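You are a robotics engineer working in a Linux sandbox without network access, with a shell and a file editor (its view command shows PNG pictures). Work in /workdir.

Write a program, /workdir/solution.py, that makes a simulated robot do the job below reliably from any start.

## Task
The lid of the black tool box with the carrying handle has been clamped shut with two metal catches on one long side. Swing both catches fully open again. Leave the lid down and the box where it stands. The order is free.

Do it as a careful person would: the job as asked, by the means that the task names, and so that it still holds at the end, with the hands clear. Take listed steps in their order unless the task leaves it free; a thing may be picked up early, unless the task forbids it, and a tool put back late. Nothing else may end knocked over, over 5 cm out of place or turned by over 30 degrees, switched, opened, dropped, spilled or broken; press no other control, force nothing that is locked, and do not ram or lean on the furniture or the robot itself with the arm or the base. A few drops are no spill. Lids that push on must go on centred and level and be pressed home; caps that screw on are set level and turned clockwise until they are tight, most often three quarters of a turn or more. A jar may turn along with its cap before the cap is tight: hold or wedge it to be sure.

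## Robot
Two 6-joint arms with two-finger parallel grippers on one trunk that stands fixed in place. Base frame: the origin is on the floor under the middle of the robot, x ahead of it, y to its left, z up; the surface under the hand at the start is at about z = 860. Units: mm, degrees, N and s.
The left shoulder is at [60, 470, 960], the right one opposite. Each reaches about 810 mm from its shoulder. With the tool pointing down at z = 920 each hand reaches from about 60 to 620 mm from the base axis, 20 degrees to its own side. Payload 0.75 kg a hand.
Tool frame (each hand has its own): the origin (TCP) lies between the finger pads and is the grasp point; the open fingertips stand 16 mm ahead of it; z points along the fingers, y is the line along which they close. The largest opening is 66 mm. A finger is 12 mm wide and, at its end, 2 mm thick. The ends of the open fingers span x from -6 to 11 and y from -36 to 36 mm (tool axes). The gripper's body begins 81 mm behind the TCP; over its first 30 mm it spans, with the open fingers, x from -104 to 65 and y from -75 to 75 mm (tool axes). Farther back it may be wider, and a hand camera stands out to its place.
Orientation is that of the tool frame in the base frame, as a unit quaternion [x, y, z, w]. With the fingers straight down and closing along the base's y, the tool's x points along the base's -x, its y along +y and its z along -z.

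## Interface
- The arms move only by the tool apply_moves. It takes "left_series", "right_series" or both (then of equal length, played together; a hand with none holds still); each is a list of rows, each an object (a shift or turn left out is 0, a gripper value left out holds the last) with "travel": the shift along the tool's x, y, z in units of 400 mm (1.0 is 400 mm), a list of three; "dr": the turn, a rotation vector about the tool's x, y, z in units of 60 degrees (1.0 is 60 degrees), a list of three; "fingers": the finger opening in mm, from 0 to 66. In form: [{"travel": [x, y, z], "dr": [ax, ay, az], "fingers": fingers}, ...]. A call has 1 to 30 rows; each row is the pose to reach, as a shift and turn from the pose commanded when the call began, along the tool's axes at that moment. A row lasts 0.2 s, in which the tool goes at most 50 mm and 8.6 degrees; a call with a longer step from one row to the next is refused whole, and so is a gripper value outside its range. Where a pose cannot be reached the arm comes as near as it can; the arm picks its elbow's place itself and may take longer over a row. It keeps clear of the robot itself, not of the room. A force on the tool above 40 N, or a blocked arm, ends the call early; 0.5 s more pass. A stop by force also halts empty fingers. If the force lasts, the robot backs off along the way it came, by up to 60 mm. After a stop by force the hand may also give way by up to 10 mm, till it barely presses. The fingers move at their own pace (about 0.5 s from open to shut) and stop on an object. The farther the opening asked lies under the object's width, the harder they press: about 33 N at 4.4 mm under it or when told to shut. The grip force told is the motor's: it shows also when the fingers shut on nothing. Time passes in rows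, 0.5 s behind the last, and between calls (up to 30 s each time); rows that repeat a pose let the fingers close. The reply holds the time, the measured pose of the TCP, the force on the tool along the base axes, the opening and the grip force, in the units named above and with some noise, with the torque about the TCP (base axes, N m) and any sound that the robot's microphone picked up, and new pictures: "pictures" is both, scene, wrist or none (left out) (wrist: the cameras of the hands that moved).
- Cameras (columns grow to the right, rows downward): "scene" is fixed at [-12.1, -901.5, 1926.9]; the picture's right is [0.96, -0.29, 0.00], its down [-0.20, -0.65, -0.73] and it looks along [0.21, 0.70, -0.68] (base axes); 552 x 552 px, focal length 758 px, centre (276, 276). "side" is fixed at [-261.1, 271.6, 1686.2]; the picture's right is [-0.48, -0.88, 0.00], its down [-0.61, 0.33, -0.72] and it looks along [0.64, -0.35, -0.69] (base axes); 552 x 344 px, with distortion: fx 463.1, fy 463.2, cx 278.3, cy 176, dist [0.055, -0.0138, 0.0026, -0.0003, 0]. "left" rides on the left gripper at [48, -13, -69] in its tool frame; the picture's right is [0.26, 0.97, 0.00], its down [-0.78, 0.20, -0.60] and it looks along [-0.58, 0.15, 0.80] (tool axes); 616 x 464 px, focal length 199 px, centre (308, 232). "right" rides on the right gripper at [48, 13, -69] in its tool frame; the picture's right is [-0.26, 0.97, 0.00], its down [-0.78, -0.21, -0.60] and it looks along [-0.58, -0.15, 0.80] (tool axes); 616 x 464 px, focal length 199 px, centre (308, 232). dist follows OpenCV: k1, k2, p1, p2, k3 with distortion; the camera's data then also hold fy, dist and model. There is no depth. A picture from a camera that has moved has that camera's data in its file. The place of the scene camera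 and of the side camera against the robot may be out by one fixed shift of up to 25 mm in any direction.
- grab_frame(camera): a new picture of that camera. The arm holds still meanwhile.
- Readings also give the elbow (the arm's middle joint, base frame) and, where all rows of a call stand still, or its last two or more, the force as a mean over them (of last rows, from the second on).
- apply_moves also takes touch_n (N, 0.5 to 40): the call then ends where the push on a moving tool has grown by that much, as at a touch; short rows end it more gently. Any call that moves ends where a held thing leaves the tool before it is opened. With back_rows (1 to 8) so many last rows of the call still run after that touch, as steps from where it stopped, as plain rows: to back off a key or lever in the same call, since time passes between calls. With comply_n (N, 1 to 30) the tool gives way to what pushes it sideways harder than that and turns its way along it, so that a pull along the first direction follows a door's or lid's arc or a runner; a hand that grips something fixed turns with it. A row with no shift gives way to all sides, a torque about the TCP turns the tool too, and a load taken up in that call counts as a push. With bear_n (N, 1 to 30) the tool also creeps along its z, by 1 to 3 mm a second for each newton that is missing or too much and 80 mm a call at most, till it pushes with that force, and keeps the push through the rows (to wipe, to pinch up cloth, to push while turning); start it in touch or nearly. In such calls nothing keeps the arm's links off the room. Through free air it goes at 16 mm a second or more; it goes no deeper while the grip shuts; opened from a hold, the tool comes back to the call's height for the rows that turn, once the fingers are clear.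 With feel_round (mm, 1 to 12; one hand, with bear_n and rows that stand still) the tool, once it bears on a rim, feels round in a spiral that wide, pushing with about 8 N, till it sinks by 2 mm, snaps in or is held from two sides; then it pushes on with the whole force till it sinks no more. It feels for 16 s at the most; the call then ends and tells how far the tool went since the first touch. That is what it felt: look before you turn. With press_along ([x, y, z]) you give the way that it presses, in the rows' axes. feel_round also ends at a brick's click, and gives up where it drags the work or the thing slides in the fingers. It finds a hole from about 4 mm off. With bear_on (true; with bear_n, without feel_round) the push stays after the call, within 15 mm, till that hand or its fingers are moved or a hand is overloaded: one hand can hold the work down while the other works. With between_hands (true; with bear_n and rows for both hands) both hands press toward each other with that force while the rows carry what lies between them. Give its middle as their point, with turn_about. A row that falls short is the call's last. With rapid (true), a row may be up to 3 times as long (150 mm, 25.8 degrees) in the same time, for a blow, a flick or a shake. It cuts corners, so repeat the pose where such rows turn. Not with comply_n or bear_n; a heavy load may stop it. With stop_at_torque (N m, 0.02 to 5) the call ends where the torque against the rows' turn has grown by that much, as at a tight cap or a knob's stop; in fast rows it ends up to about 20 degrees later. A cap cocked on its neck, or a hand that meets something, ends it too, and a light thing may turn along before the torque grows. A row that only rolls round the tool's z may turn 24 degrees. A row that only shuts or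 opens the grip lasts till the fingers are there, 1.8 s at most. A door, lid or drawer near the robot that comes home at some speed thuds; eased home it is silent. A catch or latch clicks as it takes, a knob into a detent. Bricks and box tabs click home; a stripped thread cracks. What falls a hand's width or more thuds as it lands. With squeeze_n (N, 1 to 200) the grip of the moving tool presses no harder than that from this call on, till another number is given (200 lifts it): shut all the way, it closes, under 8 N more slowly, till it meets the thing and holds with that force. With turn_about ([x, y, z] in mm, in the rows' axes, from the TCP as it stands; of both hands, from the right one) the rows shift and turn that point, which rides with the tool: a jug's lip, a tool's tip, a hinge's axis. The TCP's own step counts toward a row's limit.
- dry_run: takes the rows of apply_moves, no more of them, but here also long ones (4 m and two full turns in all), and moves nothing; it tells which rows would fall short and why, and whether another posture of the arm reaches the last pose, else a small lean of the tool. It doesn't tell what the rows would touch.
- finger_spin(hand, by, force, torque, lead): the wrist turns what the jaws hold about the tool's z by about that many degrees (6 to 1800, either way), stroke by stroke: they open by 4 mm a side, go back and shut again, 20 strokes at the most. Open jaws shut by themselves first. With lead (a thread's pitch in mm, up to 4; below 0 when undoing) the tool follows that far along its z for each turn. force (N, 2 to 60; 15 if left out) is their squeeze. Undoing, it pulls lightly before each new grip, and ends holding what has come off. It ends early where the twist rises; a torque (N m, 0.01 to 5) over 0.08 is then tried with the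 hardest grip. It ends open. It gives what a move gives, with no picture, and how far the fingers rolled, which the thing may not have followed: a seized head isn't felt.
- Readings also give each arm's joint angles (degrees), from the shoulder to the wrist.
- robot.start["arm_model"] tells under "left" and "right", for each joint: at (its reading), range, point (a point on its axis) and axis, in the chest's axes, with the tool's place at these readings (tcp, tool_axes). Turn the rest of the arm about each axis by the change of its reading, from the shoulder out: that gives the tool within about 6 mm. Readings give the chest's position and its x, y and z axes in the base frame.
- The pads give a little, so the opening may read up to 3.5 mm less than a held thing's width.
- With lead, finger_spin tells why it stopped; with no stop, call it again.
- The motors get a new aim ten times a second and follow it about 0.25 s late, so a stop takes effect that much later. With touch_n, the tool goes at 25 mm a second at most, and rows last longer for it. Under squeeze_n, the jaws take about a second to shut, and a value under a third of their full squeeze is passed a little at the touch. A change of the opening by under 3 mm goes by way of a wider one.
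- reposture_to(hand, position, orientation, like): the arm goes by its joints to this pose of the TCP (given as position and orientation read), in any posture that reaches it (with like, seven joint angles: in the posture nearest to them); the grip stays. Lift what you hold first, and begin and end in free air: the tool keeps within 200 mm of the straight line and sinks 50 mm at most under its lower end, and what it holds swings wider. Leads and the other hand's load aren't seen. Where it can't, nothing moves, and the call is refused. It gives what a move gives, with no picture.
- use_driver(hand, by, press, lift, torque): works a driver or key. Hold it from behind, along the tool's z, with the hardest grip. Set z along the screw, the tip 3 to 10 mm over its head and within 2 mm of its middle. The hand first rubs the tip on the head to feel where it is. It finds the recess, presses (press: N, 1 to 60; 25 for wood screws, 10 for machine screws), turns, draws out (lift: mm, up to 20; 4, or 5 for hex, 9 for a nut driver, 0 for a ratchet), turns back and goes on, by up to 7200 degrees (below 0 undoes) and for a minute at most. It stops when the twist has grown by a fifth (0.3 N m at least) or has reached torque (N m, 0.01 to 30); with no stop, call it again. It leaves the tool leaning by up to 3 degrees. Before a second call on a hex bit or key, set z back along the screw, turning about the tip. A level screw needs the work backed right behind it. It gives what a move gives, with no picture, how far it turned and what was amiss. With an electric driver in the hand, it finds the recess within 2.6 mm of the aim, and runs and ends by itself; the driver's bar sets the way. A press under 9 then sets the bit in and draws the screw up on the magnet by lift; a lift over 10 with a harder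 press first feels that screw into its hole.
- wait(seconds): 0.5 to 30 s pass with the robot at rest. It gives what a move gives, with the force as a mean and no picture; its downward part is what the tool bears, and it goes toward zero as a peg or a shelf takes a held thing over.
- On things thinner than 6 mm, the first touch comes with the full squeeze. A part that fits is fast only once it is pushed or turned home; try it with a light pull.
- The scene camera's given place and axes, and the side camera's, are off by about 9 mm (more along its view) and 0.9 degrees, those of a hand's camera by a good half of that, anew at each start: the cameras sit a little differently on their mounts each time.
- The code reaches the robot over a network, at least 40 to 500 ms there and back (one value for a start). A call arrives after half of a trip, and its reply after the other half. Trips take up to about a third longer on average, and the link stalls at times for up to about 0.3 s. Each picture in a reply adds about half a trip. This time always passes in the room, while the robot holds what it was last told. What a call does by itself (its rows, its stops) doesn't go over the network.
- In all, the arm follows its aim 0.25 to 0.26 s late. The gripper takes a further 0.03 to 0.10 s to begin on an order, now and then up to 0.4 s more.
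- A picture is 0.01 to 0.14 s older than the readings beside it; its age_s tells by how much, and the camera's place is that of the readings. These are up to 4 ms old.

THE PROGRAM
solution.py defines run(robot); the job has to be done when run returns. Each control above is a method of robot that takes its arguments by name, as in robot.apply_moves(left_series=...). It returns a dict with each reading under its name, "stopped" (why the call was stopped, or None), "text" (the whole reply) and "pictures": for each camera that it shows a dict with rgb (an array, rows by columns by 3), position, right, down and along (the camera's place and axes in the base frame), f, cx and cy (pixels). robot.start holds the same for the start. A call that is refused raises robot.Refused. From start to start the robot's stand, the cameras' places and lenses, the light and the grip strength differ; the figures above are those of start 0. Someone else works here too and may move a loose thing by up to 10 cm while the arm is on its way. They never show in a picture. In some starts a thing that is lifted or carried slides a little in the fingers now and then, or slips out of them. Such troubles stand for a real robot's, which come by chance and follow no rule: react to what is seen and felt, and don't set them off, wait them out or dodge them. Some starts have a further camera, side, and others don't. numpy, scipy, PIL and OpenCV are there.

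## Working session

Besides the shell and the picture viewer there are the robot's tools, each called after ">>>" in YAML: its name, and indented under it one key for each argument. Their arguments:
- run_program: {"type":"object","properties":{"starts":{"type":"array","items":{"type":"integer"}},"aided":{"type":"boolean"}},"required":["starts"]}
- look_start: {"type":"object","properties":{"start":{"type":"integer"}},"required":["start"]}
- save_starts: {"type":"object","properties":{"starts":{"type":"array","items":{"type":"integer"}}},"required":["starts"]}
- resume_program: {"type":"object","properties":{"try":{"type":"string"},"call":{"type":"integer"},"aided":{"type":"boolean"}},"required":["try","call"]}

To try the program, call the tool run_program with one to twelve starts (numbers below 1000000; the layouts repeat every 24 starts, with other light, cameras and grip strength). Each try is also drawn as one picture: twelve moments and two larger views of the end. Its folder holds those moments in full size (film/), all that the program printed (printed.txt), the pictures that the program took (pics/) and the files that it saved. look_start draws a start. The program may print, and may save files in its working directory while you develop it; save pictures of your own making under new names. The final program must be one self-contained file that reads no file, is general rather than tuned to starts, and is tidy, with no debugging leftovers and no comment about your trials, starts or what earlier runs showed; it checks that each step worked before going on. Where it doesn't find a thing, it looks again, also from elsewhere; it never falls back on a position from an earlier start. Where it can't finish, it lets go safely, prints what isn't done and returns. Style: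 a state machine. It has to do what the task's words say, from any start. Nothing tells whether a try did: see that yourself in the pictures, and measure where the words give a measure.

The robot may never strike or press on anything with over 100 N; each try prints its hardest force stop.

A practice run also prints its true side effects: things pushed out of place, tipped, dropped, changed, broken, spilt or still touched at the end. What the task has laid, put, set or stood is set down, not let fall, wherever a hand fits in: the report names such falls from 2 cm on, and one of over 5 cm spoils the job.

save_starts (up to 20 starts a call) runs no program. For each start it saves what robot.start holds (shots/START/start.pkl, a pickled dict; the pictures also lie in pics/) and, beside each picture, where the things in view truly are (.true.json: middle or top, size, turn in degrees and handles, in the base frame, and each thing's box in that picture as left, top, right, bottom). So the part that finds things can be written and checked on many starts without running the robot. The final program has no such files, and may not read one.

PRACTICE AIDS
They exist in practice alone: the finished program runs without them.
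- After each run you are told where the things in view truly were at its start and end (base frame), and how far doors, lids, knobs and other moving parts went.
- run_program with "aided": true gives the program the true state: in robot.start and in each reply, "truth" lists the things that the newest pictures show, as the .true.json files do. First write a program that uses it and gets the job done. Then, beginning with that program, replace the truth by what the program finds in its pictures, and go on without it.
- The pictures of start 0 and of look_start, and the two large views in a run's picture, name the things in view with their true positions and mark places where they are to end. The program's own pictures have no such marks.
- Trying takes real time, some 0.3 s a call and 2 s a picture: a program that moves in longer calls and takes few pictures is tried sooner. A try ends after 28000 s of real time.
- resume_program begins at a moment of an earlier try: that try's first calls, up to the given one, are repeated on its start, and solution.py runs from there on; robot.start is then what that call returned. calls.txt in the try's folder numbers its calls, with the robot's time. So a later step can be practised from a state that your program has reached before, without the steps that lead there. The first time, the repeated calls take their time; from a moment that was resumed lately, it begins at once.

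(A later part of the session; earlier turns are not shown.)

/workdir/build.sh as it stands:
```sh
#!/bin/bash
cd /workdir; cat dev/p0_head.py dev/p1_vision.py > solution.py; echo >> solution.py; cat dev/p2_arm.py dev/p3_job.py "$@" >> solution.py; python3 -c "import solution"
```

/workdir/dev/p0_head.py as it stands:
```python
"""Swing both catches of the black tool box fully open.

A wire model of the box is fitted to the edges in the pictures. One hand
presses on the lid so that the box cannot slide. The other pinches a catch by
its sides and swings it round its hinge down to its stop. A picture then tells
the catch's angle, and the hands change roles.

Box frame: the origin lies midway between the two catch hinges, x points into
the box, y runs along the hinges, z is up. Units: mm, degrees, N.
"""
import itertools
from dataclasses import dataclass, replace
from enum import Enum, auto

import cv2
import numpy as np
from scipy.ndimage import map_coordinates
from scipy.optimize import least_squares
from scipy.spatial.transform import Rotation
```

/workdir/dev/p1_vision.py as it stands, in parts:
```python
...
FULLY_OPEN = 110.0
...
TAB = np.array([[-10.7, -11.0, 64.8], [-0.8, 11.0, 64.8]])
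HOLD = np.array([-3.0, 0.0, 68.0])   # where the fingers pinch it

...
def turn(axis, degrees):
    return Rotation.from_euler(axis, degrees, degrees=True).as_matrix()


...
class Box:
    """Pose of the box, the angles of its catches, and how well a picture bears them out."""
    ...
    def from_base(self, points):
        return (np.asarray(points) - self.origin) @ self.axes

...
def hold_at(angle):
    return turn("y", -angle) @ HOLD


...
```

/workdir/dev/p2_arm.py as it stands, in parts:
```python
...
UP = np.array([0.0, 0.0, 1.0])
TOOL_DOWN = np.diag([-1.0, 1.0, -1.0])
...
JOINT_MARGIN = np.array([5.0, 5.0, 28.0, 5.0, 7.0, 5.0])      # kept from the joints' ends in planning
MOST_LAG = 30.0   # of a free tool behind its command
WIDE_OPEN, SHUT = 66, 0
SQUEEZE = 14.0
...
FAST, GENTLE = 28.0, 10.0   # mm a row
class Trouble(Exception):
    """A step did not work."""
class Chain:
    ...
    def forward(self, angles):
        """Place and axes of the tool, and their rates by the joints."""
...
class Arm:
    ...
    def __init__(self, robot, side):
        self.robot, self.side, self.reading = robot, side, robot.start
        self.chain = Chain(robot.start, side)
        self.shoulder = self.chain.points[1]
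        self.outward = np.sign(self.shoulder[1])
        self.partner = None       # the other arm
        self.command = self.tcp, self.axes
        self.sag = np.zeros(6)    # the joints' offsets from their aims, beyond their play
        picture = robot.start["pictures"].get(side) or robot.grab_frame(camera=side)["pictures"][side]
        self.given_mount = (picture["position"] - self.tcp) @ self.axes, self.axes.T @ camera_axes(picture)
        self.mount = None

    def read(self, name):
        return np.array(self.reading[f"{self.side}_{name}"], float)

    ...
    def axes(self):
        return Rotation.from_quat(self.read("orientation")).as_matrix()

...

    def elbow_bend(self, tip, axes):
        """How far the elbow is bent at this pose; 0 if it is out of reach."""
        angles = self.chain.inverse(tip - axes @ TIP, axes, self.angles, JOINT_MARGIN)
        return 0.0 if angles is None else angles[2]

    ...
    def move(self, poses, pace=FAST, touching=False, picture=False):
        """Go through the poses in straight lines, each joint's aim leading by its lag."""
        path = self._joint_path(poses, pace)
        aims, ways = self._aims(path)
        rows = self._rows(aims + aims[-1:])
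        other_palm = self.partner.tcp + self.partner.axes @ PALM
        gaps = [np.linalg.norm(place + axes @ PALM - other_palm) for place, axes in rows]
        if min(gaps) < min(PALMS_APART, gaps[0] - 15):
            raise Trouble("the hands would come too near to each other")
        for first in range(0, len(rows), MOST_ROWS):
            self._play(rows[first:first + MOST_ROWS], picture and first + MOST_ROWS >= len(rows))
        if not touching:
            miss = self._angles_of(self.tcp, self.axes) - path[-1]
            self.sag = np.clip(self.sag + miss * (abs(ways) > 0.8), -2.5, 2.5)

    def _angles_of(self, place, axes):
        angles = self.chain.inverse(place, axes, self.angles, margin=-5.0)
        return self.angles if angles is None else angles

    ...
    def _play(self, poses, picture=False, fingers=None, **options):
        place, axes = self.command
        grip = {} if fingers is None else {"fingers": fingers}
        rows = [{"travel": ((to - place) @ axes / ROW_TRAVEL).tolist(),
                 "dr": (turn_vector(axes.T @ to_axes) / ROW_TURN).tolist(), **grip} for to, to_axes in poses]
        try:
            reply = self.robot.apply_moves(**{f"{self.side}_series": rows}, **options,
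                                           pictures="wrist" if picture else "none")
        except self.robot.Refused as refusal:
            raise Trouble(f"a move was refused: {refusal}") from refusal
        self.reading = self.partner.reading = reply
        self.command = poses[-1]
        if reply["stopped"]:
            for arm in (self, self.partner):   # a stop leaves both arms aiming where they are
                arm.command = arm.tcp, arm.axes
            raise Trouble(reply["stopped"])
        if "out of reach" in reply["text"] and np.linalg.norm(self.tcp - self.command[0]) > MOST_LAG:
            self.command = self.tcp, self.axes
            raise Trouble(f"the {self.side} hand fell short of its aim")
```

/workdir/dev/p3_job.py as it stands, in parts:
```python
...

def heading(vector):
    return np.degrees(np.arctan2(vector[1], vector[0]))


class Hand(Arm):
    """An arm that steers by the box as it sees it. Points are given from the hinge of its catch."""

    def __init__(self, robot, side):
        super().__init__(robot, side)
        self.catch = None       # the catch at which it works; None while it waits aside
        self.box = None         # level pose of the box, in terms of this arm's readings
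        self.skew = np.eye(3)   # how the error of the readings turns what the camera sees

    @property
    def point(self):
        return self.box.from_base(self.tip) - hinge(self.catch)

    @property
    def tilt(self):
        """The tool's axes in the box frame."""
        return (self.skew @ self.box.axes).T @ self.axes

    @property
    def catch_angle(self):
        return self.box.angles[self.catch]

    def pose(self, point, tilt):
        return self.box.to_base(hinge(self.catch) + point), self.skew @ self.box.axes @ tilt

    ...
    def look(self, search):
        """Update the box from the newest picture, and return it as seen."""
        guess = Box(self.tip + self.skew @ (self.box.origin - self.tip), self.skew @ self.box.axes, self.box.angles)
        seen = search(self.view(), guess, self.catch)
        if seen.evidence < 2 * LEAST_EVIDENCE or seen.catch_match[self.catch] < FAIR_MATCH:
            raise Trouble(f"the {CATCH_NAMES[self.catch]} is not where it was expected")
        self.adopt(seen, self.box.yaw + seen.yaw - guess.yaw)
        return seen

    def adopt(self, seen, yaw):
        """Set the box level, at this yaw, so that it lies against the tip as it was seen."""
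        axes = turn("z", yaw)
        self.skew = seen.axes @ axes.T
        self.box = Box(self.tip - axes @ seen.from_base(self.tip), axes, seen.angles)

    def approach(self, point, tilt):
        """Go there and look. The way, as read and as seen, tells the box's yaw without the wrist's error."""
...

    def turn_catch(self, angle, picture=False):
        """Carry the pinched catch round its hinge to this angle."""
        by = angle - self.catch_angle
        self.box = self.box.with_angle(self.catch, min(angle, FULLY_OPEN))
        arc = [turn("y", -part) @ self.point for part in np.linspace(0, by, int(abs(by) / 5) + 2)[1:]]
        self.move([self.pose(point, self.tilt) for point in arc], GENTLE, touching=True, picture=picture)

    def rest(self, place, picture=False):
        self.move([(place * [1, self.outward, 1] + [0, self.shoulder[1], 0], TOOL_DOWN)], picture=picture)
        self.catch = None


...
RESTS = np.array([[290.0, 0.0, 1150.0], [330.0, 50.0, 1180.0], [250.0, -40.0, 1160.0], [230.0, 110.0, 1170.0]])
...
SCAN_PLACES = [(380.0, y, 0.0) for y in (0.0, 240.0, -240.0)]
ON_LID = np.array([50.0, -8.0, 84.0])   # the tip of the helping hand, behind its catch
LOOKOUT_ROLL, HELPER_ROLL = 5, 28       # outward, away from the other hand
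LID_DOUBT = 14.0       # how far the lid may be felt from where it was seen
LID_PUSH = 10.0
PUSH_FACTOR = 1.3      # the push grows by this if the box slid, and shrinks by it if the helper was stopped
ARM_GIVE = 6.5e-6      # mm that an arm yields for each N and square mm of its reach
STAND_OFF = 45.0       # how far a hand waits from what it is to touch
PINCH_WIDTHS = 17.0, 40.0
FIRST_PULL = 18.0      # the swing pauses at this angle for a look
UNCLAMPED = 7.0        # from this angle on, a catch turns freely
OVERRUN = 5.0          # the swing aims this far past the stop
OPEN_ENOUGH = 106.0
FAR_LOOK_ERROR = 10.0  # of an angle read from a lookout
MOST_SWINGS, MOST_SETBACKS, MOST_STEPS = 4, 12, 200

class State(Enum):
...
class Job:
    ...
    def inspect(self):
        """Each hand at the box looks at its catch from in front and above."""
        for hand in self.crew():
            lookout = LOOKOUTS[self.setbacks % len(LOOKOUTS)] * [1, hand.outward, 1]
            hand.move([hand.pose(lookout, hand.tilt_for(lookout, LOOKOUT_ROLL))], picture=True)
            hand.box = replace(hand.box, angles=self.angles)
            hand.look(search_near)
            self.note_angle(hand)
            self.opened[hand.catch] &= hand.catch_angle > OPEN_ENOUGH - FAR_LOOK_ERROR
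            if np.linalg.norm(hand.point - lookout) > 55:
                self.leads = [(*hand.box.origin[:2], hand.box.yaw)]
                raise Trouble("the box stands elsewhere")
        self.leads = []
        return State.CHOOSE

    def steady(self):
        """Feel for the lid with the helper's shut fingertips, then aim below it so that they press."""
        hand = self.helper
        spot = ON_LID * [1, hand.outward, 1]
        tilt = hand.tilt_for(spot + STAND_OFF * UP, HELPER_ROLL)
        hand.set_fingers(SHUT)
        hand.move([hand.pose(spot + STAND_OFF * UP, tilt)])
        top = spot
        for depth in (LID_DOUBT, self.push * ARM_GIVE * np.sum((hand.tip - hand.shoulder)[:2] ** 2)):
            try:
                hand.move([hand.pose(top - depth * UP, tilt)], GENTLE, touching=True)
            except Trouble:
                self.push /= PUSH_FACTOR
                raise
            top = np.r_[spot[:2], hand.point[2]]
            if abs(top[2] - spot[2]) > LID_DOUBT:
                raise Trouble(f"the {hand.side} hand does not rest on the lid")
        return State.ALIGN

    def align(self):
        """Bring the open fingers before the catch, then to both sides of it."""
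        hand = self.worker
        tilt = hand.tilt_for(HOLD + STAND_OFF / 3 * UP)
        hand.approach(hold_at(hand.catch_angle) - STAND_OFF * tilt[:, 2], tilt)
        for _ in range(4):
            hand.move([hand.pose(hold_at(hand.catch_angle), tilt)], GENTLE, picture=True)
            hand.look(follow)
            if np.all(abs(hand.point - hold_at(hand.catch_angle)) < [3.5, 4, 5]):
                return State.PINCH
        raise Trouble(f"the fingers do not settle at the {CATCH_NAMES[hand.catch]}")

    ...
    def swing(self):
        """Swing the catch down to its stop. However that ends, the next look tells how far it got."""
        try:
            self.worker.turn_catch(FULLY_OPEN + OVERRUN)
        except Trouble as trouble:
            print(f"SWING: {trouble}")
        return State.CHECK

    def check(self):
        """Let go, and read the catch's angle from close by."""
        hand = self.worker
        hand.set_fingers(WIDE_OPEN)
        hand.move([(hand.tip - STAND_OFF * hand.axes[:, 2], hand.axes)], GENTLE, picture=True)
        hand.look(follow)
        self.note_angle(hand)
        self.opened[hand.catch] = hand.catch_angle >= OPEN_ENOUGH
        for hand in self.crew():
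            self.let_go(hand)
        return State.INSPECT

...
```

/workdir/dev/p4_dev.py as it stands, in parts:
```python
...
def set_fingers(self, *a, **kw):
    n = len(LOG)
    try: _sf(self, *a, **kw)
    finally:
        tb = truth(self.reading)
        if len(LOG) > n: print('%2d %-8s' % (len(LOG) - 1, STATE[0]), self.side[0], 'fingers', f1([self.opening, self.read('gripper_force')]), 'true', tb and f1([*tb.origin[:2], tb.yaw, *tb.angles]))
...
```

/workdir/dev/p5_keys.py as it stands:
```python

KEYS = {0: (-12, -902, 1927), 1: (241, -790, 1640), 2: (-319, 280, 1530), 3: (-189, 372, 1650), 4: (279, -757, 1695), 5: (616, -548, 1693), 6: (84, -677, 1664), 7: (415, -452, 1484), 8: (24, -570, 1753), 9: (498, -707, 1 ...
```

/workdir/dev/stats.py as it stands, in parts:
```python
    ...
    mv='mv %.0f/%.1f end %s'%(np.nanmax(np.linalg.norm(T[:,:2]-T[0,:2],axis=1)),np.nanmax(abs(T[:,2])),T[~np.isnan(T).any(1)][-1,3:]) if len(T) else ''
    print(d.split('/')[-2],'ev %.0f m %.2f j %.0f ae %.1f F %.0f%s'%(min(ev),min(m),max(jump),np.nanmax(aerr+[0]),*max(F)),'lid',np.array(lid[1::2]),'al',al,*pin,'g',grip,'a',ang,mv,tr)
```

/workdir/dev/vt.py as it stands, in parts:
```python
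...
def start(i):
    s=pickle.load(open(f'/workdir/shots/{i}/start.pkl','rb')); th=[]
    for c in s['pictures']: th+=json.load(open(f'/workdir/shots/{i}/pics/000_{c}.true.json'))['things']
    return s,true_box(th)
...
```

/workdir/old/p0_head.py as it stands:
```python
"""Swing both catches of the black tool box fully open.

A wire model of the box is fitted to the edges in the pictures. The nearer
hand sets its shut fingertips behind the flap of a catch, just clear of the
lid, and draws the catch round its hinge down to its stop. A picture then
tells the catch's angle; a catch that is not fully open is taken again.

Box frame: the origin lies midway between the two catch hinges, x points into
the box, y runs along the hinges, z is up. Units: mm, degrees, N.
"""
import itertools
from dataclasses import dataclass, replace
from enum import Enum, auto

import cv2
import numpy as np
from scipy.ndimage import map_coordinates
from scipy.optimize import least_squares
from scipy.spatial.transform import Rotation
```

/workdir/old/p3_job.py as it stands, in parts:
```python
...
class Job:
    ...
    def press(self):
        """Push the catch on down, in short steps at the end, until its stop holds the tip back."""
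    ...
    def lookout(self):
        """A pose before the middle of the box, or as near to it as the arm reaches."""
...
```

```bash
cd /workdir && cp dev/p3_job.py old/p3_job_v2.py && python3 - <<'E'
p='dev/p1_vision.py'; s=open(p).read()
s=s.replace("HOLD = np.array([-3.0, 0.0, 68.0])","HOLD = np.array([-1.5, 0.0, 66.0])")
open(p,'w').write(s)

p='dev/p2_arm.py'; s=open(p).read()
s=s.replace('''        self.command = self.tcp, self.axes
        self.sag =''','''        self.command = self.tcp, self.axes
        self.was_stopped = False  # after a stop, the command is known only roughly
        self.sag =''')
s=s.replace('''        if not touching:
            miss = self._angles_of(self.tcp, self.axes) - path[-1]
            self.sag = np.clip(self.sag + miss * (abs(ways) > 0.8), -2.5, 2.5)
''','''        if touching:
            return
        miss = (self._angles_of(self.tcp, self.axes) - path[-1]) * (abs(ways) > 0.8)
        if self.was_stopped:
            self.command, self.was_stopped = self.chain.forward(aims[-1] + miss)[:2], False
        else:
            self.sag = np.clip(self.sag + miss, -2.5, 2.5)
''')
s=s.replace('''                arm.command = arm.tcp, arm.axes
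''','''                arm.command, arm.was_stopped = (arm.tcp, arm.axes), True
''')
s=s.replace('''            self.command = self.tcp, self.axes
            raise Trouble(f"the {self.side} hand fell''','''            self.command, self.was_stopped = (self.tcp, self.axes), True
            raise Trouble(f"the {self.side} hand fell''')
s=s.replace('''    def elbow_bend(''','''    @property
    def give(self):
        """How far the tip yields upward for each newton."""
        return ARM_GIVE * np.sum((self.tip - self.shoulder)[:2] ** 2)

    def elbow_bend(''')
s=s.replace("MOST_LAG = 30.0   # of a free tool behind its command\n","ARM_GIVE = 6.5e-6   # mm that an arm yields for each N and square mm of its reach\nMOST_LAG = 30.0     # of a free tool behind its command\n")
open(p,'w').write(s)

p='dev/p3_job.py'; s=open(p).read()
s=s.replace("ARM_GIVE = 6.5e-6      # mm that an arm yields for each N and square mm of its reach\n","")
s=s.replace('''

def heading(vector):
    return np.degrees(np.arctan2(vector[1], vector[0]))
''','''WRIST_ERROR = 7.0  # how far a hand may be turned against its reading
''')
old=s[s.index("        self.adopt(seen, self.box.yaw + seen.yaw"):s.index("    def turn_catch")]
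new='''        axes = self.box.axes if abs(seen.yaw - self.box.yaw) < WRIST_ERROR else turn("z", seen.yaw)
        self.skew = seen.axes @ axes.T
        self.box = Box(self.tip - axes @ seen.from_base(self.tip), axes, seen.angles)

'''
s=s.replace(old,new)
s=s.replace('"""Update the box from the newest picture, and return it as seen."""','"""Place the box so that it lies against the tip as the newest picture shows it."""')
s=s.replace('''        hand.approach(hold_at(hand.catch_angle) - STAND_OFF * tilt[:, 2], tilt)
''','''        hand.move([hand.pose(hold_at(hand.catch_angle) - STAND_OFF * tilt[:, 2], tilt)], picture=True)
        hand.look(follow)
''')
s=s.replace("< [3.5, 4, 5]):","< PINCH_SLACK):")
s=s.replace("PINCH_WIDTHS = 17.0, 40.0\n","PINCH_SLACK = np.array([3.0, 4.0, 5.0])\nPINCH_WIDTHS = 17.0, 40.0\n")
s=s.replace("ON_LID = np.array([50.0, -8.0, 84.0])","ON_LID = np.array([50.0, -8.0, 85.0])")
s=s.replace("LID_DOUBT = 14.0 ","LID_DOUBT = 22.0 ")
old=s[s.index("        top = spot\n"):s.index("    def align")]
new='''        height = spot[2] + LID_DOUBT / 3
        for _ in range(5):
            try:
                hand.move([hand.pose(np.r_[spot[:2], height - self.push * hand.give], tilt)], GENTLE, touching=True)
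            except Trouble:
                self.push /= PUSH_FACTOR
                raise
            sunk, height = height - hand.point[2], hand.point[2]
            if abs(height - spot[2]) > LID_DOUBT:
                break
            if sunk < AT_REST:
                return State.ALIGN
        raise Trouble(f"the {hand.side} hand does not rest on the lid")

'''
s=s.replace(old,new)
s=s.replace('"""Feel for the lid with the helper\'s shut fingertips, then aim below it so that they press."""','"""Aim ever below the helper\'s shut fingertips, till they sink no more and so press on the lid."""')
s=s.replace("LID_PUSH = 10.0\n","AT_REST = 3.0          # fingertips that sink less than this under a push lie on the lid\nLID_PUSH = 10.0\n")
s=s.replace("OVERRUN = 5.0          # the swing aims this far past the stop\n","STOP_PUSH = 5.0        # the swing aims so far past the stop that it presses with this force\n")
s=s.replace('''        try:
            self.worker.turn_catch(FULLY_OPEN + OVERRUN)
''','''        hand = self.worker
        try:
            hand.turn_catch(FULLY_OPEN + np.degrees(STOP_PUSH * hand.give / HOLD[2]))
''')
s=s.replace("OPEN_ENOUGH = 106.0\nFAR_LOOK_ERROR = 10.0  # of an angle read from a lookout\n",
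"# How far short of its stop a catch may be read: from close by after each swing, and from a lookout.\nNEAR_DOUBTS, FAR_DOUBT = (1.0, 2.5, 3.5, 4.0), 14.0\n")
s=s.replace("MOST_SWINGS, MOST_SETBACKS, MOST_STEPS = 4, 12, 200","MOST_SWINGS, MOST_SETBACKS, MOST_STEPS = len(NEAR_DOUBTS), 12, 200")
s=s.replace("hand.catch_angle > OPEN_ENOUGH - FAR_LOOK_ERROR","hand.catch_angle > FULLY_OPEN - FAR_DOUBT")
s=s.replace("hand.catch_angle >= OPEN_ENOUGH","hand.catch_angle > FULLY_OPEN - NEAR_DOUBTS[self.swings[hand.catch] - 1]")
open(p,'w').write(s)
E
./build.sh dev/p4_dev.py; sed -i 's/np.array(lid\[1::2\])/np.array(lid)/' dev/stats.py
```

```text
(no output)
```

>>> run_program:
  starts: [12,16,22,14,3,4]
  aided: true

```text
start 12: the program ran to its end; ended at 158 s after 40 calls; force stops 0; side effects: none; picture: runs/020_start12/film.png
truly, at the start (base frame, mm): left catch middle [406.0, 184.0, 1012.0], turned to -0.0 degrees (shut 0.0, open 110.0); right catch middle [406.0, 16.0, 1012.0], turned to -0.0 degrees (shut 0.0, open 110.0); black spares box lid middle [499.0, 100.0, 1026.0], turned to -0.0 degrees (shut 0.0, open 105.0); black spares box middle [500.0, 100.0, 921.0], turned -90.0 degrees
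truly, at the end (base frame, mm): left catch middle [359.0, 184.0, 951.0], turned to 110.0 degrees (shut 0.0, open 110.0); right catch middle [359.0, 16.0, 951.0], turned to 110.0 degrees (shut 0.0, open 110.0); black spares box lid middle [499.0, 100.0, 1026.0], turned to -0.0 degrees (shut 0.0, open 105.0)
truly, parts that move: left catch turns from 0 (shut) to 110 (open) degrees: -0 at the start, -0 to 110 on the way, 110 at the end; right catch turns from 0 (shut) to 110 (open) degrees: -0 at the start, -0 to 110 on the way, 110 at the end; black spares box lid turns from 0 (shut) to 105 (open) degrees: -0 at the start, -0 to -0 on the way, -0 at the end; upright clamp handle slides from 0 (shut) to -43 (open) mm: 0 at the start, 0 to 0 on the way, 0 at the end; upright clamp screw turns from 0 (shut) to 3700 (open) degrees: 7.3 at the start, 7.3 to 7.3 on the way, 7.3 at the end; upper belt switch turns from -50 (shut) to 50 (open) degrees: 0 at the start, 0 to 0 on the way, 0 at the end; upright clamp pad slides from -58 (shut) to 42 (open) mm: 0.1 at the start, 0.1 to 0.1 on the way, 0.1 at the end

start 16: the program ran to its end; ended at 162 s after 41 calls; force stops 0; side effects: none; picture: runs/020_start16/film.png
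truly, at the start (base frame, mm): left catch middle [406.0, 184.0, 1012.0], turned to -0.0 degrees (shut 0.0, open 110.0); right catch middle [406.0, 16.0, 1012.0], turned to -0.0 degrees (shut 0.0, open 110.0); black spares box lid middle [499.0, 100.0, 1026.0], turned to -0.0 degrees (shut 0.0, open 105.0); black spares box middle [500.0, 100.0, 921.0], turned -90.0 degrees
truly, at the end (base frame, mm): left catch middle [359.0, 184.0, 951.0], turned to 110.0 degrees (shut 0.0, open 110.0); right catch middle [359.0, 16.0, 951.0], turned to 110.0 degrees (shut 0.0, open 110.0); black spares box lid middle [500.0, 100.0, 1026.0], turned to -0.0 degrees (shut 0.0, open 105.0)
truly, parts that move: left catch turns from 0 (shut) to 110 (open) degrees: -0 at the start, -0 to 110 on the way, 110 at the end; right catch turns from 0 (shut) to 110 (open) degrees: -0 at the start, -0 to 110 on the way, 110 at the end; black spares box lid turns from 0 (shut) to 105 (open) degrees: -0 at the start, -0 to -0 on the way, -0 at the end; upright clamp handle slides from 0 (shut) to -43 (open) mm: 0 at the start, 0 to 0 on the way, 0 at the end; upper belt switch turns from -50 (shut) to 50 (open) degrees: 0 at the start, 0 to 0 on the way, 0 at the end; upright clamp screw turns from 0 (shut) to 3700 (open) degrees: 7.3 at the start, 7.3 to 7.3 on the way, 7.3 at the end

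start 22: the program ran to its end; ended at 156 s after 39 calls; force stops 0; side effects: none; picture: runs/020_start22/film.png
truly, at the start (base frame, mm): left catch middle [406.0, 184.0, 1012.0], turned to -0.0 degrees (shut 0.0, open 110.0); right catch middle [406.0, 16.0, 1012.0], turned to -0.0 degrees (shut 0.0, open 110.0); black spares box lid middle [499.0, 100.0, 1026.0], turned to -0.0 degrees (shut 0.0, open 105.0); black spares box middle [500.0, 100.0, 921.0], turned -90.0 degrees
truly, at the end (base frame, mm): left catch middle [359.0, 184.0, 951.0], turned to 110.0 degrees (shut 0.0, open 110.0); right catch middle [359.0, 16.0, 951.0], turned to 110.0 degrees (shut 0.0, open 110.0); black spares box lid middle [500.0, 100.0, 1026.0], turned to -0.0 degrees (shut 0.0, open 105.0)
truly, parts that move: left catch turns from 0 (shut) to 110 (open) degrees: -0 at the start, -0 to 110 on the way, 110 at the end; right catch turns from 0 (shut) to 110 (open) degrees: -0 at the start, -0 to 110 on the way, 110 at the end; black spares box lid turns from 0 (shut) to 105 (open) degrees: -0 at the start, -0 to -0 on the way, -0 at the end; upright clamp handle slides from 0 (shut) to -43 (open) mm: 0 at the start, 0 to 0 on the way, 0 at the end; upright clamp screw turns from 0 (shut) to 3700 (open) degrees: 7.3 at the start, 7.3 to 7.3 on the way, 7.3 at the end; upright clamp pad slides from -58 (shut) to 42 (open) mm: 0.1 at the start, 0.1 to 0.1 on the way, 0.1 at the end

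start 14: the program ran to its end; ended at 156 s after 39 calls; force stops 0; side effects: none; picture: runs/020_start14/film.png
truly, at the start (base frame, mm): left catch middle [406.0, 184.0, 1012.0], turned to -0.0 degrees (shut 0.0, open 110.0); right catch middle [406.0, 16.0, 1012.0], turned to -0.0 degrees (shut 0.0, open 110.0); black spares box lid middle [499.0, 100.0, 1026.0], turned to -0.0 degrees (shut 0.0, open 105.0); black spares box middle [500.0, 100.0, 921.0], turned -90.0 degrees
truly, at the end (base frame, mm): left catch middle [361.0, 184.0, 951.0], turned to 110.0 degrees (shut 0.0, open 110.0); right catch middle [361.0, 16.0, 951.0], turned to 110.0 degrees (shut 0.0, open 110.0); black spares box lid middle [502.0, 100.0, 1026.0], turned to -0.0 degrees (shut 0.0, open 105.0)
truly, parts that move: left catch turns from 0 (shut) to 110 (open) degrees: -0 at the start, -0 to 110 on the way, 110 at the end; right catch turns from 0 (shut) to 110 (open) degrees: -0 at the start, -0 to 110 on the way, 110 at the end; black spares box lid turns from 0 (shut) to 105 (open) degrees: -0 at the start, -0 to -0 on the way, -0 at the end; upright clamp handle slides from 0 (shut) to -43 (open) mm: 0 at the start, 0 to 0 on the way, 0 at the end; upright clamp screw turns from 0 (shut) to 3700 (open) degrees: 7.3 at the start, 7.3 to 7.3 on the way, 7.3 at the end; upper belt switch turns from -50 (shut) to 50 (open) degrees: 0 at the start, 0 to 0 on the way, 0 at the end; upright clamp pad slides from -58 (shut) to 42 (open) mm: 0.1 at the start, 0.1 to 0.1 on the way, 0.1 at the end

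start 3: the program ran to its end; ended at 157 s after 40 calls; force stops 0; side effects: none; picture: runs/020_start3/film.png
truly, at the start (base frame, mm): left catch middle [356.0, 184.0, 1012.0], turned to -0.0 degrees (shut 0.0, open 110.0); right catch middle [356.0, 16.0, 1012.0], turned to -0.0 degrees (shut 0.0, open 110.0); black spares box lid middle [449.0, 100.0, 1026.0], turned to -0.0 degrees (shut 0.0, open 105.0); black spares box middle [450.0, 100.0, 921.0], turned -90.0 degrees; belt speed switch middle [647.0, -451.0, 920.0], turned to -45.0 degrees (shut -45.0, open 45.0); lower belt switch middle [647.0, -390.0, 920.0], turned to 0.0 degrees (shut -50.0, open 50.0); upright clamp handle middle [757.0, 269.0, 1062.0], slid to 0.0 (shut 0.0, open -43.0); upper belt switch middle [647.0, -329.0, 920.0], turned to 0.0 degrees (shut -50.0, open 50.0)
truly, at the end (base frame, mm): left catch middle [308.0, 184.0, 951.0], turned to 110.0 degrees (shut 0.0, open 110.0); right catch middle [309.0, 16.0, 951.0], turned to 110.0 degrees (shut 0.0, open 110.0); black spares box lid middle [449.0, 101.0, 1026.0], turned to -0.0 degrees (shut 0.0, open 105.0); belt speed switch middle [647.0, -451.0, 920.0], turned to -45.0 degrees (shut -45.0, open 45.0); lower belt switch middle [647.0, -390.0, 920.0], turned to 0.0 degrees (shut -50.0, open 50.0)
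truly, parts that move: left catch turns from 0 (shut) to 110 (open) degrees: -0 at the start, -0 to 110 on the way, 110 at the end; right catch turns from 0 (shut) to 110 (open) degrees: -0 at the start, -0 to 110 on the way, 110 at the end; black spares box lid turns from 0 (shut) to 105 (open) degrees: -0 at the start, -0 to -0 on the way, -0 at the end; belt speed switch turns from -45 (shut) to 45 (open) degrees: -45 at the start, -45 to -45 on the way, -45 at the end; lower belt switch turns from -50 (shut) to 50 (open) degrees: 0 at the start, 0 to 0 on the way, 0 at the end; upright clamp handle slides from 0 (shut) to -43 (open) mm: 0 at the start, 0 to 0 on the way, 0 at the end; upper belt switch turns from -50 (shut) to 50 (open) degrees: 0 at the start, 0 to 0 on the way, 0 at the end; upright clamp screw turns from 0 (shut) to 3700 (open) degrees: 7.3 at the start, 7.3 to 7.3 on the way, 7.3 at the end

start 4: the program ran to its end; ended at 159 s after 40 calls; force stops 0; side effects: none; picture: runs/020_start4/film.png
truly, at the start (base frame, mm): left catch middle [406.0, 134.0, 1012.0], turned to -0.0 degrees (shut 0.0, open 110.0); right catch middle [406.0, -34.0, 1012.0], turned to -0.0 degrees (shut 0.0, open 110.0); black spares box lid middle [499.0, 50.0, 1026.0], turned to -0.0 degrees (shut 0.0, open 105.0); black spares box middle [500.0, 50.0, 921.0], turned -90.0 degrees
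truly, at the end (base frame, mm): left catch middle [361.0, 134.0, 951.0], turned to 110.0 degrees (shut 0.0, open 110.0); right catch middle [361.0, -34.0, 951.0], turned to 110.0 degrees (shut 0.0, open 110.0)
truly, parts that move: left catch turns from 0 (shut) to 110 (open) degrees: -0 at the start, -0 to 110 on the way, 110 at the end; right catch turns from 0 (shut) to 110 (open) degrees: -0 at the start, -0 to 110 on the way, 110 at the end; black spares box lid turns from 0 (shut) to 105 (open) degrees: -0 at the start, -0 to -0 on the way, -0 at the end; upright clamp handle slides from 0 (shut) to -43 (open) mm: 0 at the start, 0 to 0 on the way, 0 at the end; upper belt switch turns from -50 (shut) to 50 (open) degrees: 0 at the start, 0 to 0 on the way, 0 at the end; upright clamp screw turns from 0 (shut) to 3700 (open) degrees: 7.3 at the start, 7.3 to 7.3 on the way, 7.3 at the end; upright clamp pad slides from -58 (shut) to 42 (open) mm: 0.1 at the start, 0.1 to 0.1 on the way, 0.1 at the end
```

```bash
cd /workdir && python3 dev/stats.py 020; grep -h -E 'swing|steady .* z [789]' runs/020_start{12,16,3}/out.txt | cut -c1-150
```

```text
020_start12 ev 250 m 0.63 j 4 ae 1.8 F 28ster lid [80.2 80.1 86.1 86. ] al 4 (-2.8 61 @16) (-0.5 70 @17) g [27.7, 27.7] a [110.2, 110.7] mv 1/0.3 end [110. 110.] []
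020_start14 ev 235 m 0.67 j 5 ae 1.7 F 27uncr lid [83.1 82.9 89.7] al 4 (-1.0 64 @16) (-1.0 71 @13) g [27.0, 28.2] a [110.8, 110.8] mv 4/0.3 end [110. 110.] []
020_start16 ev 202 m 0.58 j 3 ae 2.5 F 31uncr lid [77.6 77.7 85.1 85. ] al 4 (-2.7 64 @15) (0.4 69 @16) g [27.6, 27.9] a [110.6, 110.9] mv 0/0.3 end [110. 110.] []
020_start22 ev 279 m 0.66 j 4 ae 3.3 F 30uncr lid [87.7 87.5 94.3] al 4 (-3.5 61 @15) (-0.7 67 @14) g [26.2, 27.6] a [110.5, 110.6] mv 2/0.3 end [110. 110.] []
020_start3 ev 268 m 0.68 j 3 ae 1.2 F 27uncr lid [91.1 88.7 88.6] al 4 (-1.3 63 @16) (-1.0 63 @13) g [27.6, 26.9] a [110.2, 109.8] mv 1/0.0 end [110. 110.] []
020_start4 ev 263 m 0.70 j 3 ae 1.8 F 30uncr lid [84.  83.8 84.9 85. ] al 4 (-0.3 62 @17) (-2.9 63 @14) g [26.9, 26.9] a [110.5, 110.1] mv 4/0.3 end [110. 110.] []
 9 steady   r err (2.4 1.1 13.5) F (10 13 18) grip 0.0 elb 68 z 80.2 true (404.0 100.0 -0.0 -0.0 -0.0)
10 steady   r err (1.9 2.5 25.7) F (11 14 22) grip 0.0 elb 69 z 80.1 true (404.0 100.0 -0.0 -0.0 -0.0)
15 swing    l err (-1.2 1.3 6.5) F (-6 2 16) grip 27.7 elb 110  true (403.0 100.0 -0.0 110.0 -0.0)
25 steady   l err (2.0 0.5 9.1) F (4 -2 17) grip 0.0 elb 95 z 86.1 true (403.5 100.0 -0.3 110.0 -0.0)
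26 steady   l err (2.2 0.4 15.2) F (0 2 18) grip 0.0 elb 96 z 86.0 true (403.5 100.0 -0.3 110.0 -0.0)
31 swing    r err (-7.8 2.9 3.6) F (-9 -4 7) grip 27.7 elb 82  true (404.0 100.0 -0.0 110.0 110.0)
10 steady   r err (1.1 1.5 11.3) F (12 16 18) grip 0.0 elb 70 z 77.6 true (404.0 100.0 -0.0 -0.0 -0.0)
11 steady   r err (1.3 2.1 26.3) F (3 5 17) grip 0.0 elb 72 z 77.7 true (404.0 100.0 -0.0 -0.0 -0.0)
16 swing    l err (-2.6 -0.7 4.5) F (-8 1 15) grip 27.6 elb 112  true (403.5 100.0 -0.3 110.0 -0.0)
26 steady   l err (0.7 -1.7 8.4) F (4 -1 16) grip 0.0 elb 97 z 85.1 true (404.0 100.0 -0.0 110.0 -0.0)
27 steady   l err (1.1 -2.0 15.6) F (4 1 17) grip 0.0 elb 99 z 85.0 true (404.0 100.0 -0.0 110.0 -0.0)
32 swing    r err (-9.9 5.3 4.0) F (-7 3 9) grip 27.9 elb 80  true (404.0 100.0 -0.0 110.0 110.0)
10 steady   r err (1.5 -0.9 22.1) F (3 6 23) grip 0.0 elb 70 z 91.1 true (354.0 100.0 -0.0 -0.0 -0.0)
15 swing    l err (1.2 2.0 3.9) F (-4 1 15) grip 27.6 elb 118  true (354.0 100.0 -0.0 110.0 -0.0)
25 steady   l err (2.3 0.3 9.3) F (1 1 14) grip 0.0 elb 106 z 88.7 true (354.0 100.0 -0.0 110.0 -0.0)
26 steady   l err (2.4 0.5 12.9) F (8 -3 22) grip 0.0 elb 106 z 88.6 true (354.0 100.0 -0.0 110.0 -0.0)
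31 swing    r err (-3.3 -0.1 4.5) F (-8 -3 11) grip 26.9 elb 81  true (354.0 100.0 -0.0 110.0 110.0)
```

View /workdir/runs/020_start3/film.png

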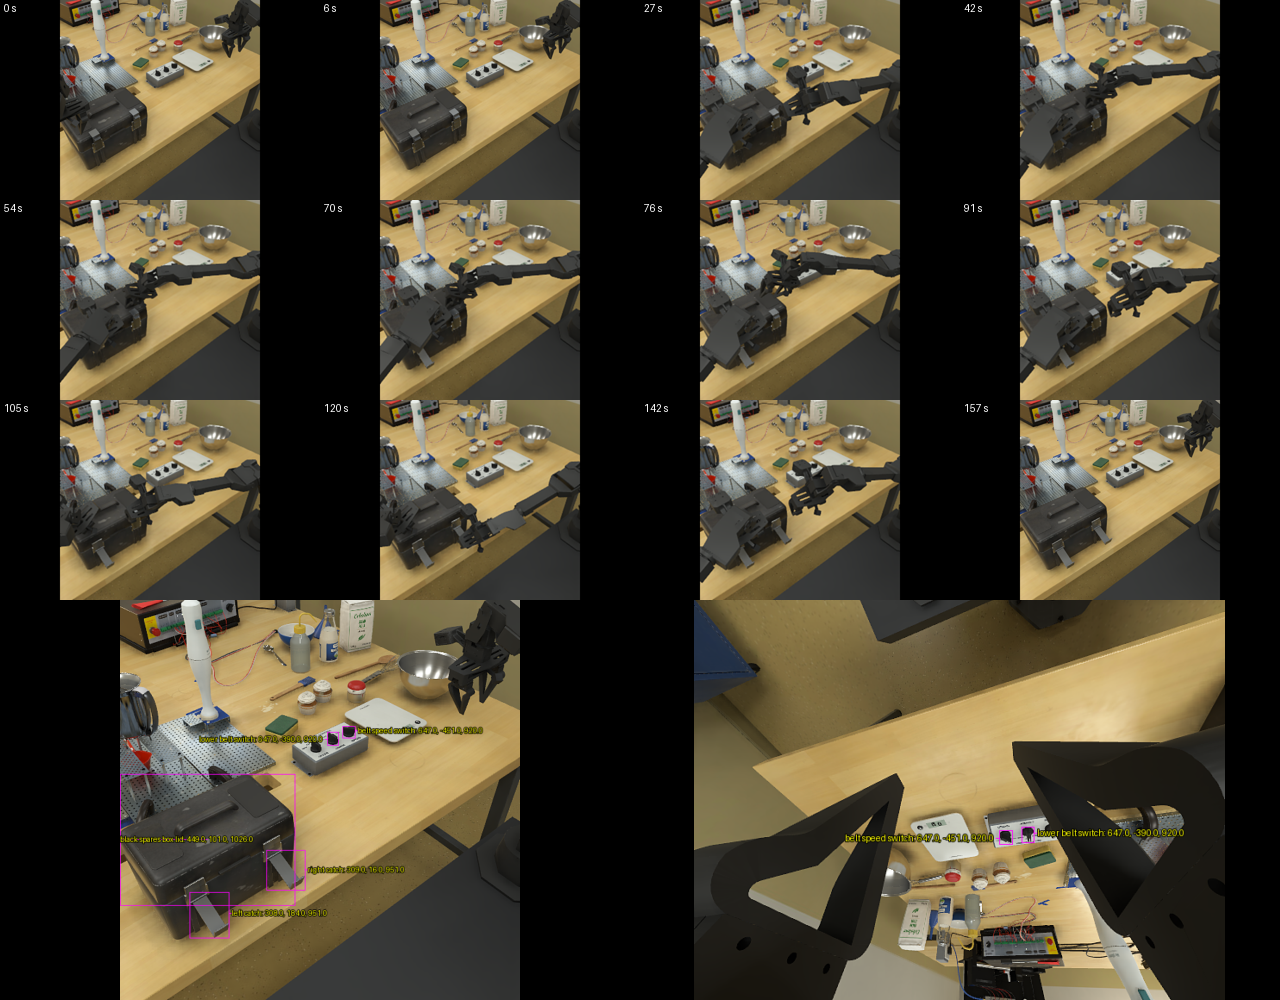

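```bash
cd /workdir && cat > dev/p5_moved.py <<'E'
FAULT = [None]; DONE = []
_fd = Job.find
def find(self):
    if not DONE:
        DONE.append(1)
        side, a, b, t = {12: (0, [380, 100, 900], [463, 100, 900], turn('y', -45)),
                         13: (1, [500, -85, 900], [500, 3, 900], turn('x', 42) @ turn('y', -30)),
                         14: (0, [500, 290, 900], [500, 135, 900], turn('x', -42) @ turn('y', -20)),
                         15: (0, [380, 145, 900], [455, 145, 900], turn('y', -45)),
                         17: (0, [380, 55, 900], [455, 55, 900], turn('y', -45))}[FAULT[0]]
        h = self.hands[side]; t = t @ TOOL_DOWN; a = np.array(a, float); b = np.array(b, float)
        h.set_fingers(SHUT); h.move([(a + 230 * UP, t), (a, t)])
        try: h.move([(b, t)], 6, touching=True)
        except Trouble as e: print('PRELUDE', e)
        h.move([(a, t), (a + 230 * UP, t)]); h.set_fingers(WIDE_OPEN); h.rest(RESTS[0])
    return _fd(self)
Job.find = find
_run2 = run
def run(robot):
    FAULT[0] = {v: k for k, v in KEYS.items()}.get(tuple(round(float(x)) for x in robot.start['pictures']['scene']['position']))
    _run2(robot)
E
./build.sh dev/p4_dev.py dev/p5_keys.py dev/p5_moved.py
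```

```text
(no output)
```

>>> run_program:
  starts: [12,13,14,15,17]
  aided: true

```text
start 12: the program ran to its end; ended at 187 s after 46 calls; force stops 0; side effects: none; picture: runs/021_start12/film.png
truly, at the start (base frame, mm): left catch middle [406.0, 184.0, 1012.0], turned to -0.0 degrees (shut 0.0, open 110.0); right catch middle [406.0, 16.0, 1012.0], turned to -0.0 degrees (shut 0.0, open 110.0); black spares box lid middle [499.0, 100.0, 1026.0], turned to -0.0 degrees (shut 0.0, open 105.0); black spares box middle [500.0, 100.0, 921.0], turned -90.0 degrees
truly, at the end (base frame, mm): left catch middle [393.0, 170.0, 951.0], turned to 110.0 degrees (shut 0.0, open 110.0); right catch middle [409.0, 3.0, 951.0], turned to 110.0 degrees (shut 0.0, open 110.0)
truly, parts that move: left catch turns from 0 (shut) to 110 (open) degrees: -0 at the start, -0 to 110 on the way, 110 at the end; right catch turns from 0 (shut) to 110 (open) degrees: -0 at the start, -0 to 110 on the way, 110 at the end; black spares box lid turns from 0 (shut) to 105 (open) degrees: -0 at the start, -0 to -0 on the way, -0 at the end; upright clamp pad slides from -58 (shut) to 42 (open) mm: 0.1 at the start, 0.1 to 0.1 on the way, 0.1 at the end; upright clamp screw turns from 0 (shut) to 3700 (open) degrees: 7.3 at the start, 7.3 to 7.3 on the way, 7.3 at the end; upright clamp handle slides from 0 (shut) to -43 (open) mm: 0 at the start, 0 to 0 on the way, 0 at the end; upper belt switch turns from -50 (shut) to 50 (open) degrees: 0 at the start, 0 to 0 on the way, 0 at the end; dispenser trigger turns from 0 (shut) to 8 (open) degrees: -0 at the start, -0 to -0 on the way, -0 at the end

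start 13: the program ran to its end; ended at 291 s after 78 calls; force stops 0; side effects: spares box was pushed out of place; picture: runs/021_start13/film.png
truly, at the start (base frame, mm): left catch middle [406.0, 184.0, 1012.0], turned to -0.0 degrees (shut 0.0, open 110.0); right catch middle [406.0, 16.0, 1012.0], turned to -0.0 degrees (shut 0.0, open 110.0); black spares box lid middle [499.0, 100.0, 1026.0], turned to -0.0 degrees (shut 0.0, open 105.0); black spares box middle [500.0, 100.0, 921.0], turned -90.0 degrees
truly, at the end (base frame, mm): left catch middle [380.0, 260.0, 951.0], turned to 110.0 degrees (shut 0.0, open 110.0); right catch middle [401.0, 87.0, 1012.0], turned to -0.0 degrees (shut 0.0, open 110.0); black spares box lid middle [505.0, 155.0, 1026.0], turned to -0.0 degrees (shut 0.0, open 105.0)
truly, parts that move: left catch turns from 0 (shut) to 110 (open) degrees: -0 at the start, -0 to 110 on the way, 110 at the end; right catch turns from 0 (shut) to 110 (open) degrees: -0 at the start, -0 to 0.9 on the way, -0 at the end; black spares box lid turns from 0 (shut) to 105 (open) degrees: -0 at the start, -0 to -0 on the way, -0 at the end; upper belt switch turns from -50 (shut) to 50 (open) degrees: 0 at the start, 0 to 0 on the way, 0 at the end; lower belt switch turns from -50 (shut) to 50 (open) degrees: 0 at the start, 0 to 0 on the way, 0 at the end; right clamp handle slides from 0 (shut) to -43 (open) mm: 0 at the start, 0 to 0 on the way, 0 at the end; middle clamp screw turns from 0 (shut) to 3700 (open) degrees: 7.3 at the start, 7.3 to 7.3 on the way, 7.3 at the end; belt speed switch turns from -45 (shut) to 45 (open) degrees: -45 at the start, -45 to -45 on the way, -45 at the end
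UNCLAMP: the right catch did not give
UNCLAMP: the right catch did not give
UNCLAMP: the right catch did not give
UNCLAMP: the right catch did not give
NOT DONE: the right catch was not seen fully open.

start 14: the program ran to its end; ended at 187 s after 47 calls; force stops 0; side effects: spares box was pushed out of place; picture: runs/021_start14/film.png
truly, at the start (base frame, mm): left catch middle [406.0, 184.0, 1012.0], turned to -0.0 degrees (shut 0.0, open 110.0); right catch middle [406.0, 16.0, 1012.0], turned to -0.0 degrees (shut 0.0, open 110.0); black spares box lid middle [499.0, 100.0, 1026.0], turned to -0.0 degrees (shut 0.0, open 105.0); black spares box middle [500.0, 100.0, 921.0], turned -90.0 degrees
truly, at the end (base frame, mm): left catch middle [372.0, 42.0, 951.0], turned to 110.0 degrees (shut 0.0, open 110.0); right catch middle [396.0, -124.0, 951.0], turned to 110.0 degrees (shut 0.0, open 110.0)
truly, parts that move: left catch turns from 0 (shut) to 110 (open) degrees: -0 at the start, -0 to 110 on the way, 110 at the end; right catch turns from 0 (shut) to 110 (open) degrees: -0 at the start, -0 to 110 on the way, 110 at the end; black spares box lid turns from 0 (shut) to 105 (open) degrees: -0 at the start, -0 to -0 on the way, -0 at the end; upright clamp pad slides from -58 (shut) to 42 (open) mm: 0.1 at the start, 0.1 to 0.1 on the way, 0.1 at the end; upright clamp screw turns from 0 (shut) to 3700 (open) degrees: 7.3 at the start, 7.3 to 7.3 on the way, 7.3 at the end; upright clamp handle slides from 0 (shut) to -43 (open) mm: 0 at the start, 0 to 0 on the way, 0 at the end; middle clamp screw turns from 0 (shut) to 3700 (open) degrees: 7.3 at the start, 7.3 to 7.3 on the way, 7.3 at the end; upper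 belt switch turns from -50 (shut) to 50 (open) degrees: 0 at the start, 0 to 0 on the way, 0 at the end

start 15: the program ran to its end; ended at 184 s after 46 calls; force stops 0; side effects: none; picture: runs/021_start15/film.png
truly, at the start (base frame, mm): left catch middle [406.0, 184.0, 1012.0], turned to -0.0 degrees (shut 0.0, open 110.0); right catch middle [406.0, 16.0, 1012.0], turned to -0.0 degrees (shut 0.0, open 110.0); black spares box lid middle [499.0, 100.0, 1026.0], turned to -0.0 degrees (shut 0.0, open 105.0); black spares box middle [500.0, 100.0, 921.0], turned -90.0 degrees
truly, at the end (base frame, mm): left catch middle [395.0, 191.0, 951.0], turned to 110.0 degrees (shut 0.0, open 110.0); right catch middle [386.0, 24.0, 951.0], turned to 109.8 degrees (shut 0.0, open 110.0)
truly, parts that move: left catch turns from 0 (shut) to 110 (open) degrees: -0 at the start, -0 to 110 on the way, 110 at the end; right catch turns from 0 (shut) to 110 (open) degrees: -0 at the start, -0 to 110 on the way, 109.8 at the end; black spares box lid turns from 0 (shut) to 105 (open) degrees: -0 at the start, -0 to -0 on the way, -0 at the end; middle clamp screw turns from 0 (shut) to 3700 (open) degrees: 7.3 at the start, 7.3 to 7.3 on the way, 7.3 at the end; upright clamp pad slides from -58 (shut) to 42 (open) mm: 0.1 at the start, 0.1 to 0.1 on the way, 0.1 at the end; upright clamp screw turns from 0 (shut) to 3700 (open) degrees: 7.3 at the start, 7.3 to 7.3 on the way, 7.3 at the end; upright clamp handle slides from 0 (shut) to -43 (open) mm: 0 at the start, 0 to 0 on the way, 0 at the end; middle clamp handle slides from 0 (shut) to -43 (open) mm: 0 at the start, 0 to 0 on the way, 0 at the end

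start 17: the program ran to its end; ended at 187 s after 46 calls; force stops 0; side effects: none; picture: runs/021_start17/film.png
truly, at the start (base frame, mm): left catch middle [406.0, 184.0, 1012.0], turned to -0.0 degrees (shut 0.0, open 110.0); right catch middle [406.0, 16.0, 1012.0], turned to -0.0 degrees (shut 0.0, open 110.0); black spares box lid middle [499.0, 100.0, 1026.0], turned to -0.0 degrees (shut 0.0, open 105.0); black spares box middle [500.0, 100.0, 921.0], turned -90.0 degrees
truly, at the end (base frame, mm): left catch middle [390.0, 161.0, 951.0], turned to 110.0 degrees (shut 0.0, open 110.0); right catch middle [418.0, -5.0, 951.0], turned to 110.0 degrees (shut 0.0, open 110.0)
truly, parts that move: left catch turns from 0 (shut) to 110 (open) degrees: -0 at the start, -0 to 110 on the way, 110 at the end; right catch turns from 0 (shut) to 110 (open) degrees: -0 at the start, -0 to 110 on the way, 110 at the end; black spares box lid turns from 0 (shut) to 105 (open) degrees: -0 at the start, -0 to -0 on the way, -0 at the end; middle clamp screw turns from 0 (shut) to 3700 (open) degrees: 7.3 at the start, 7.3 to 7.3 on the way, 7.3 at the end; upright clamp pad slides from -58 (shut) to 42 (open) mm: 0.1 at the start, 0.1 to 0.1 on the way, 0.1 at the end; right clamp screw turns from 0 (shut) to 3700 (open) degrees: 7.3 at the start, 7.3 to 7.3 on the way, 7.3 at the end; upright clamp screw turns from 0 (shut) to 3700 (open) degrees: 7.3 at the start, 7.3 to 7.3 on the way, 7.3 at the end; upright clamp handle slides from 0 (shut) to -43 (open) mm: 0 at the start, 0 to 0 on the way, 0 at the end
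```

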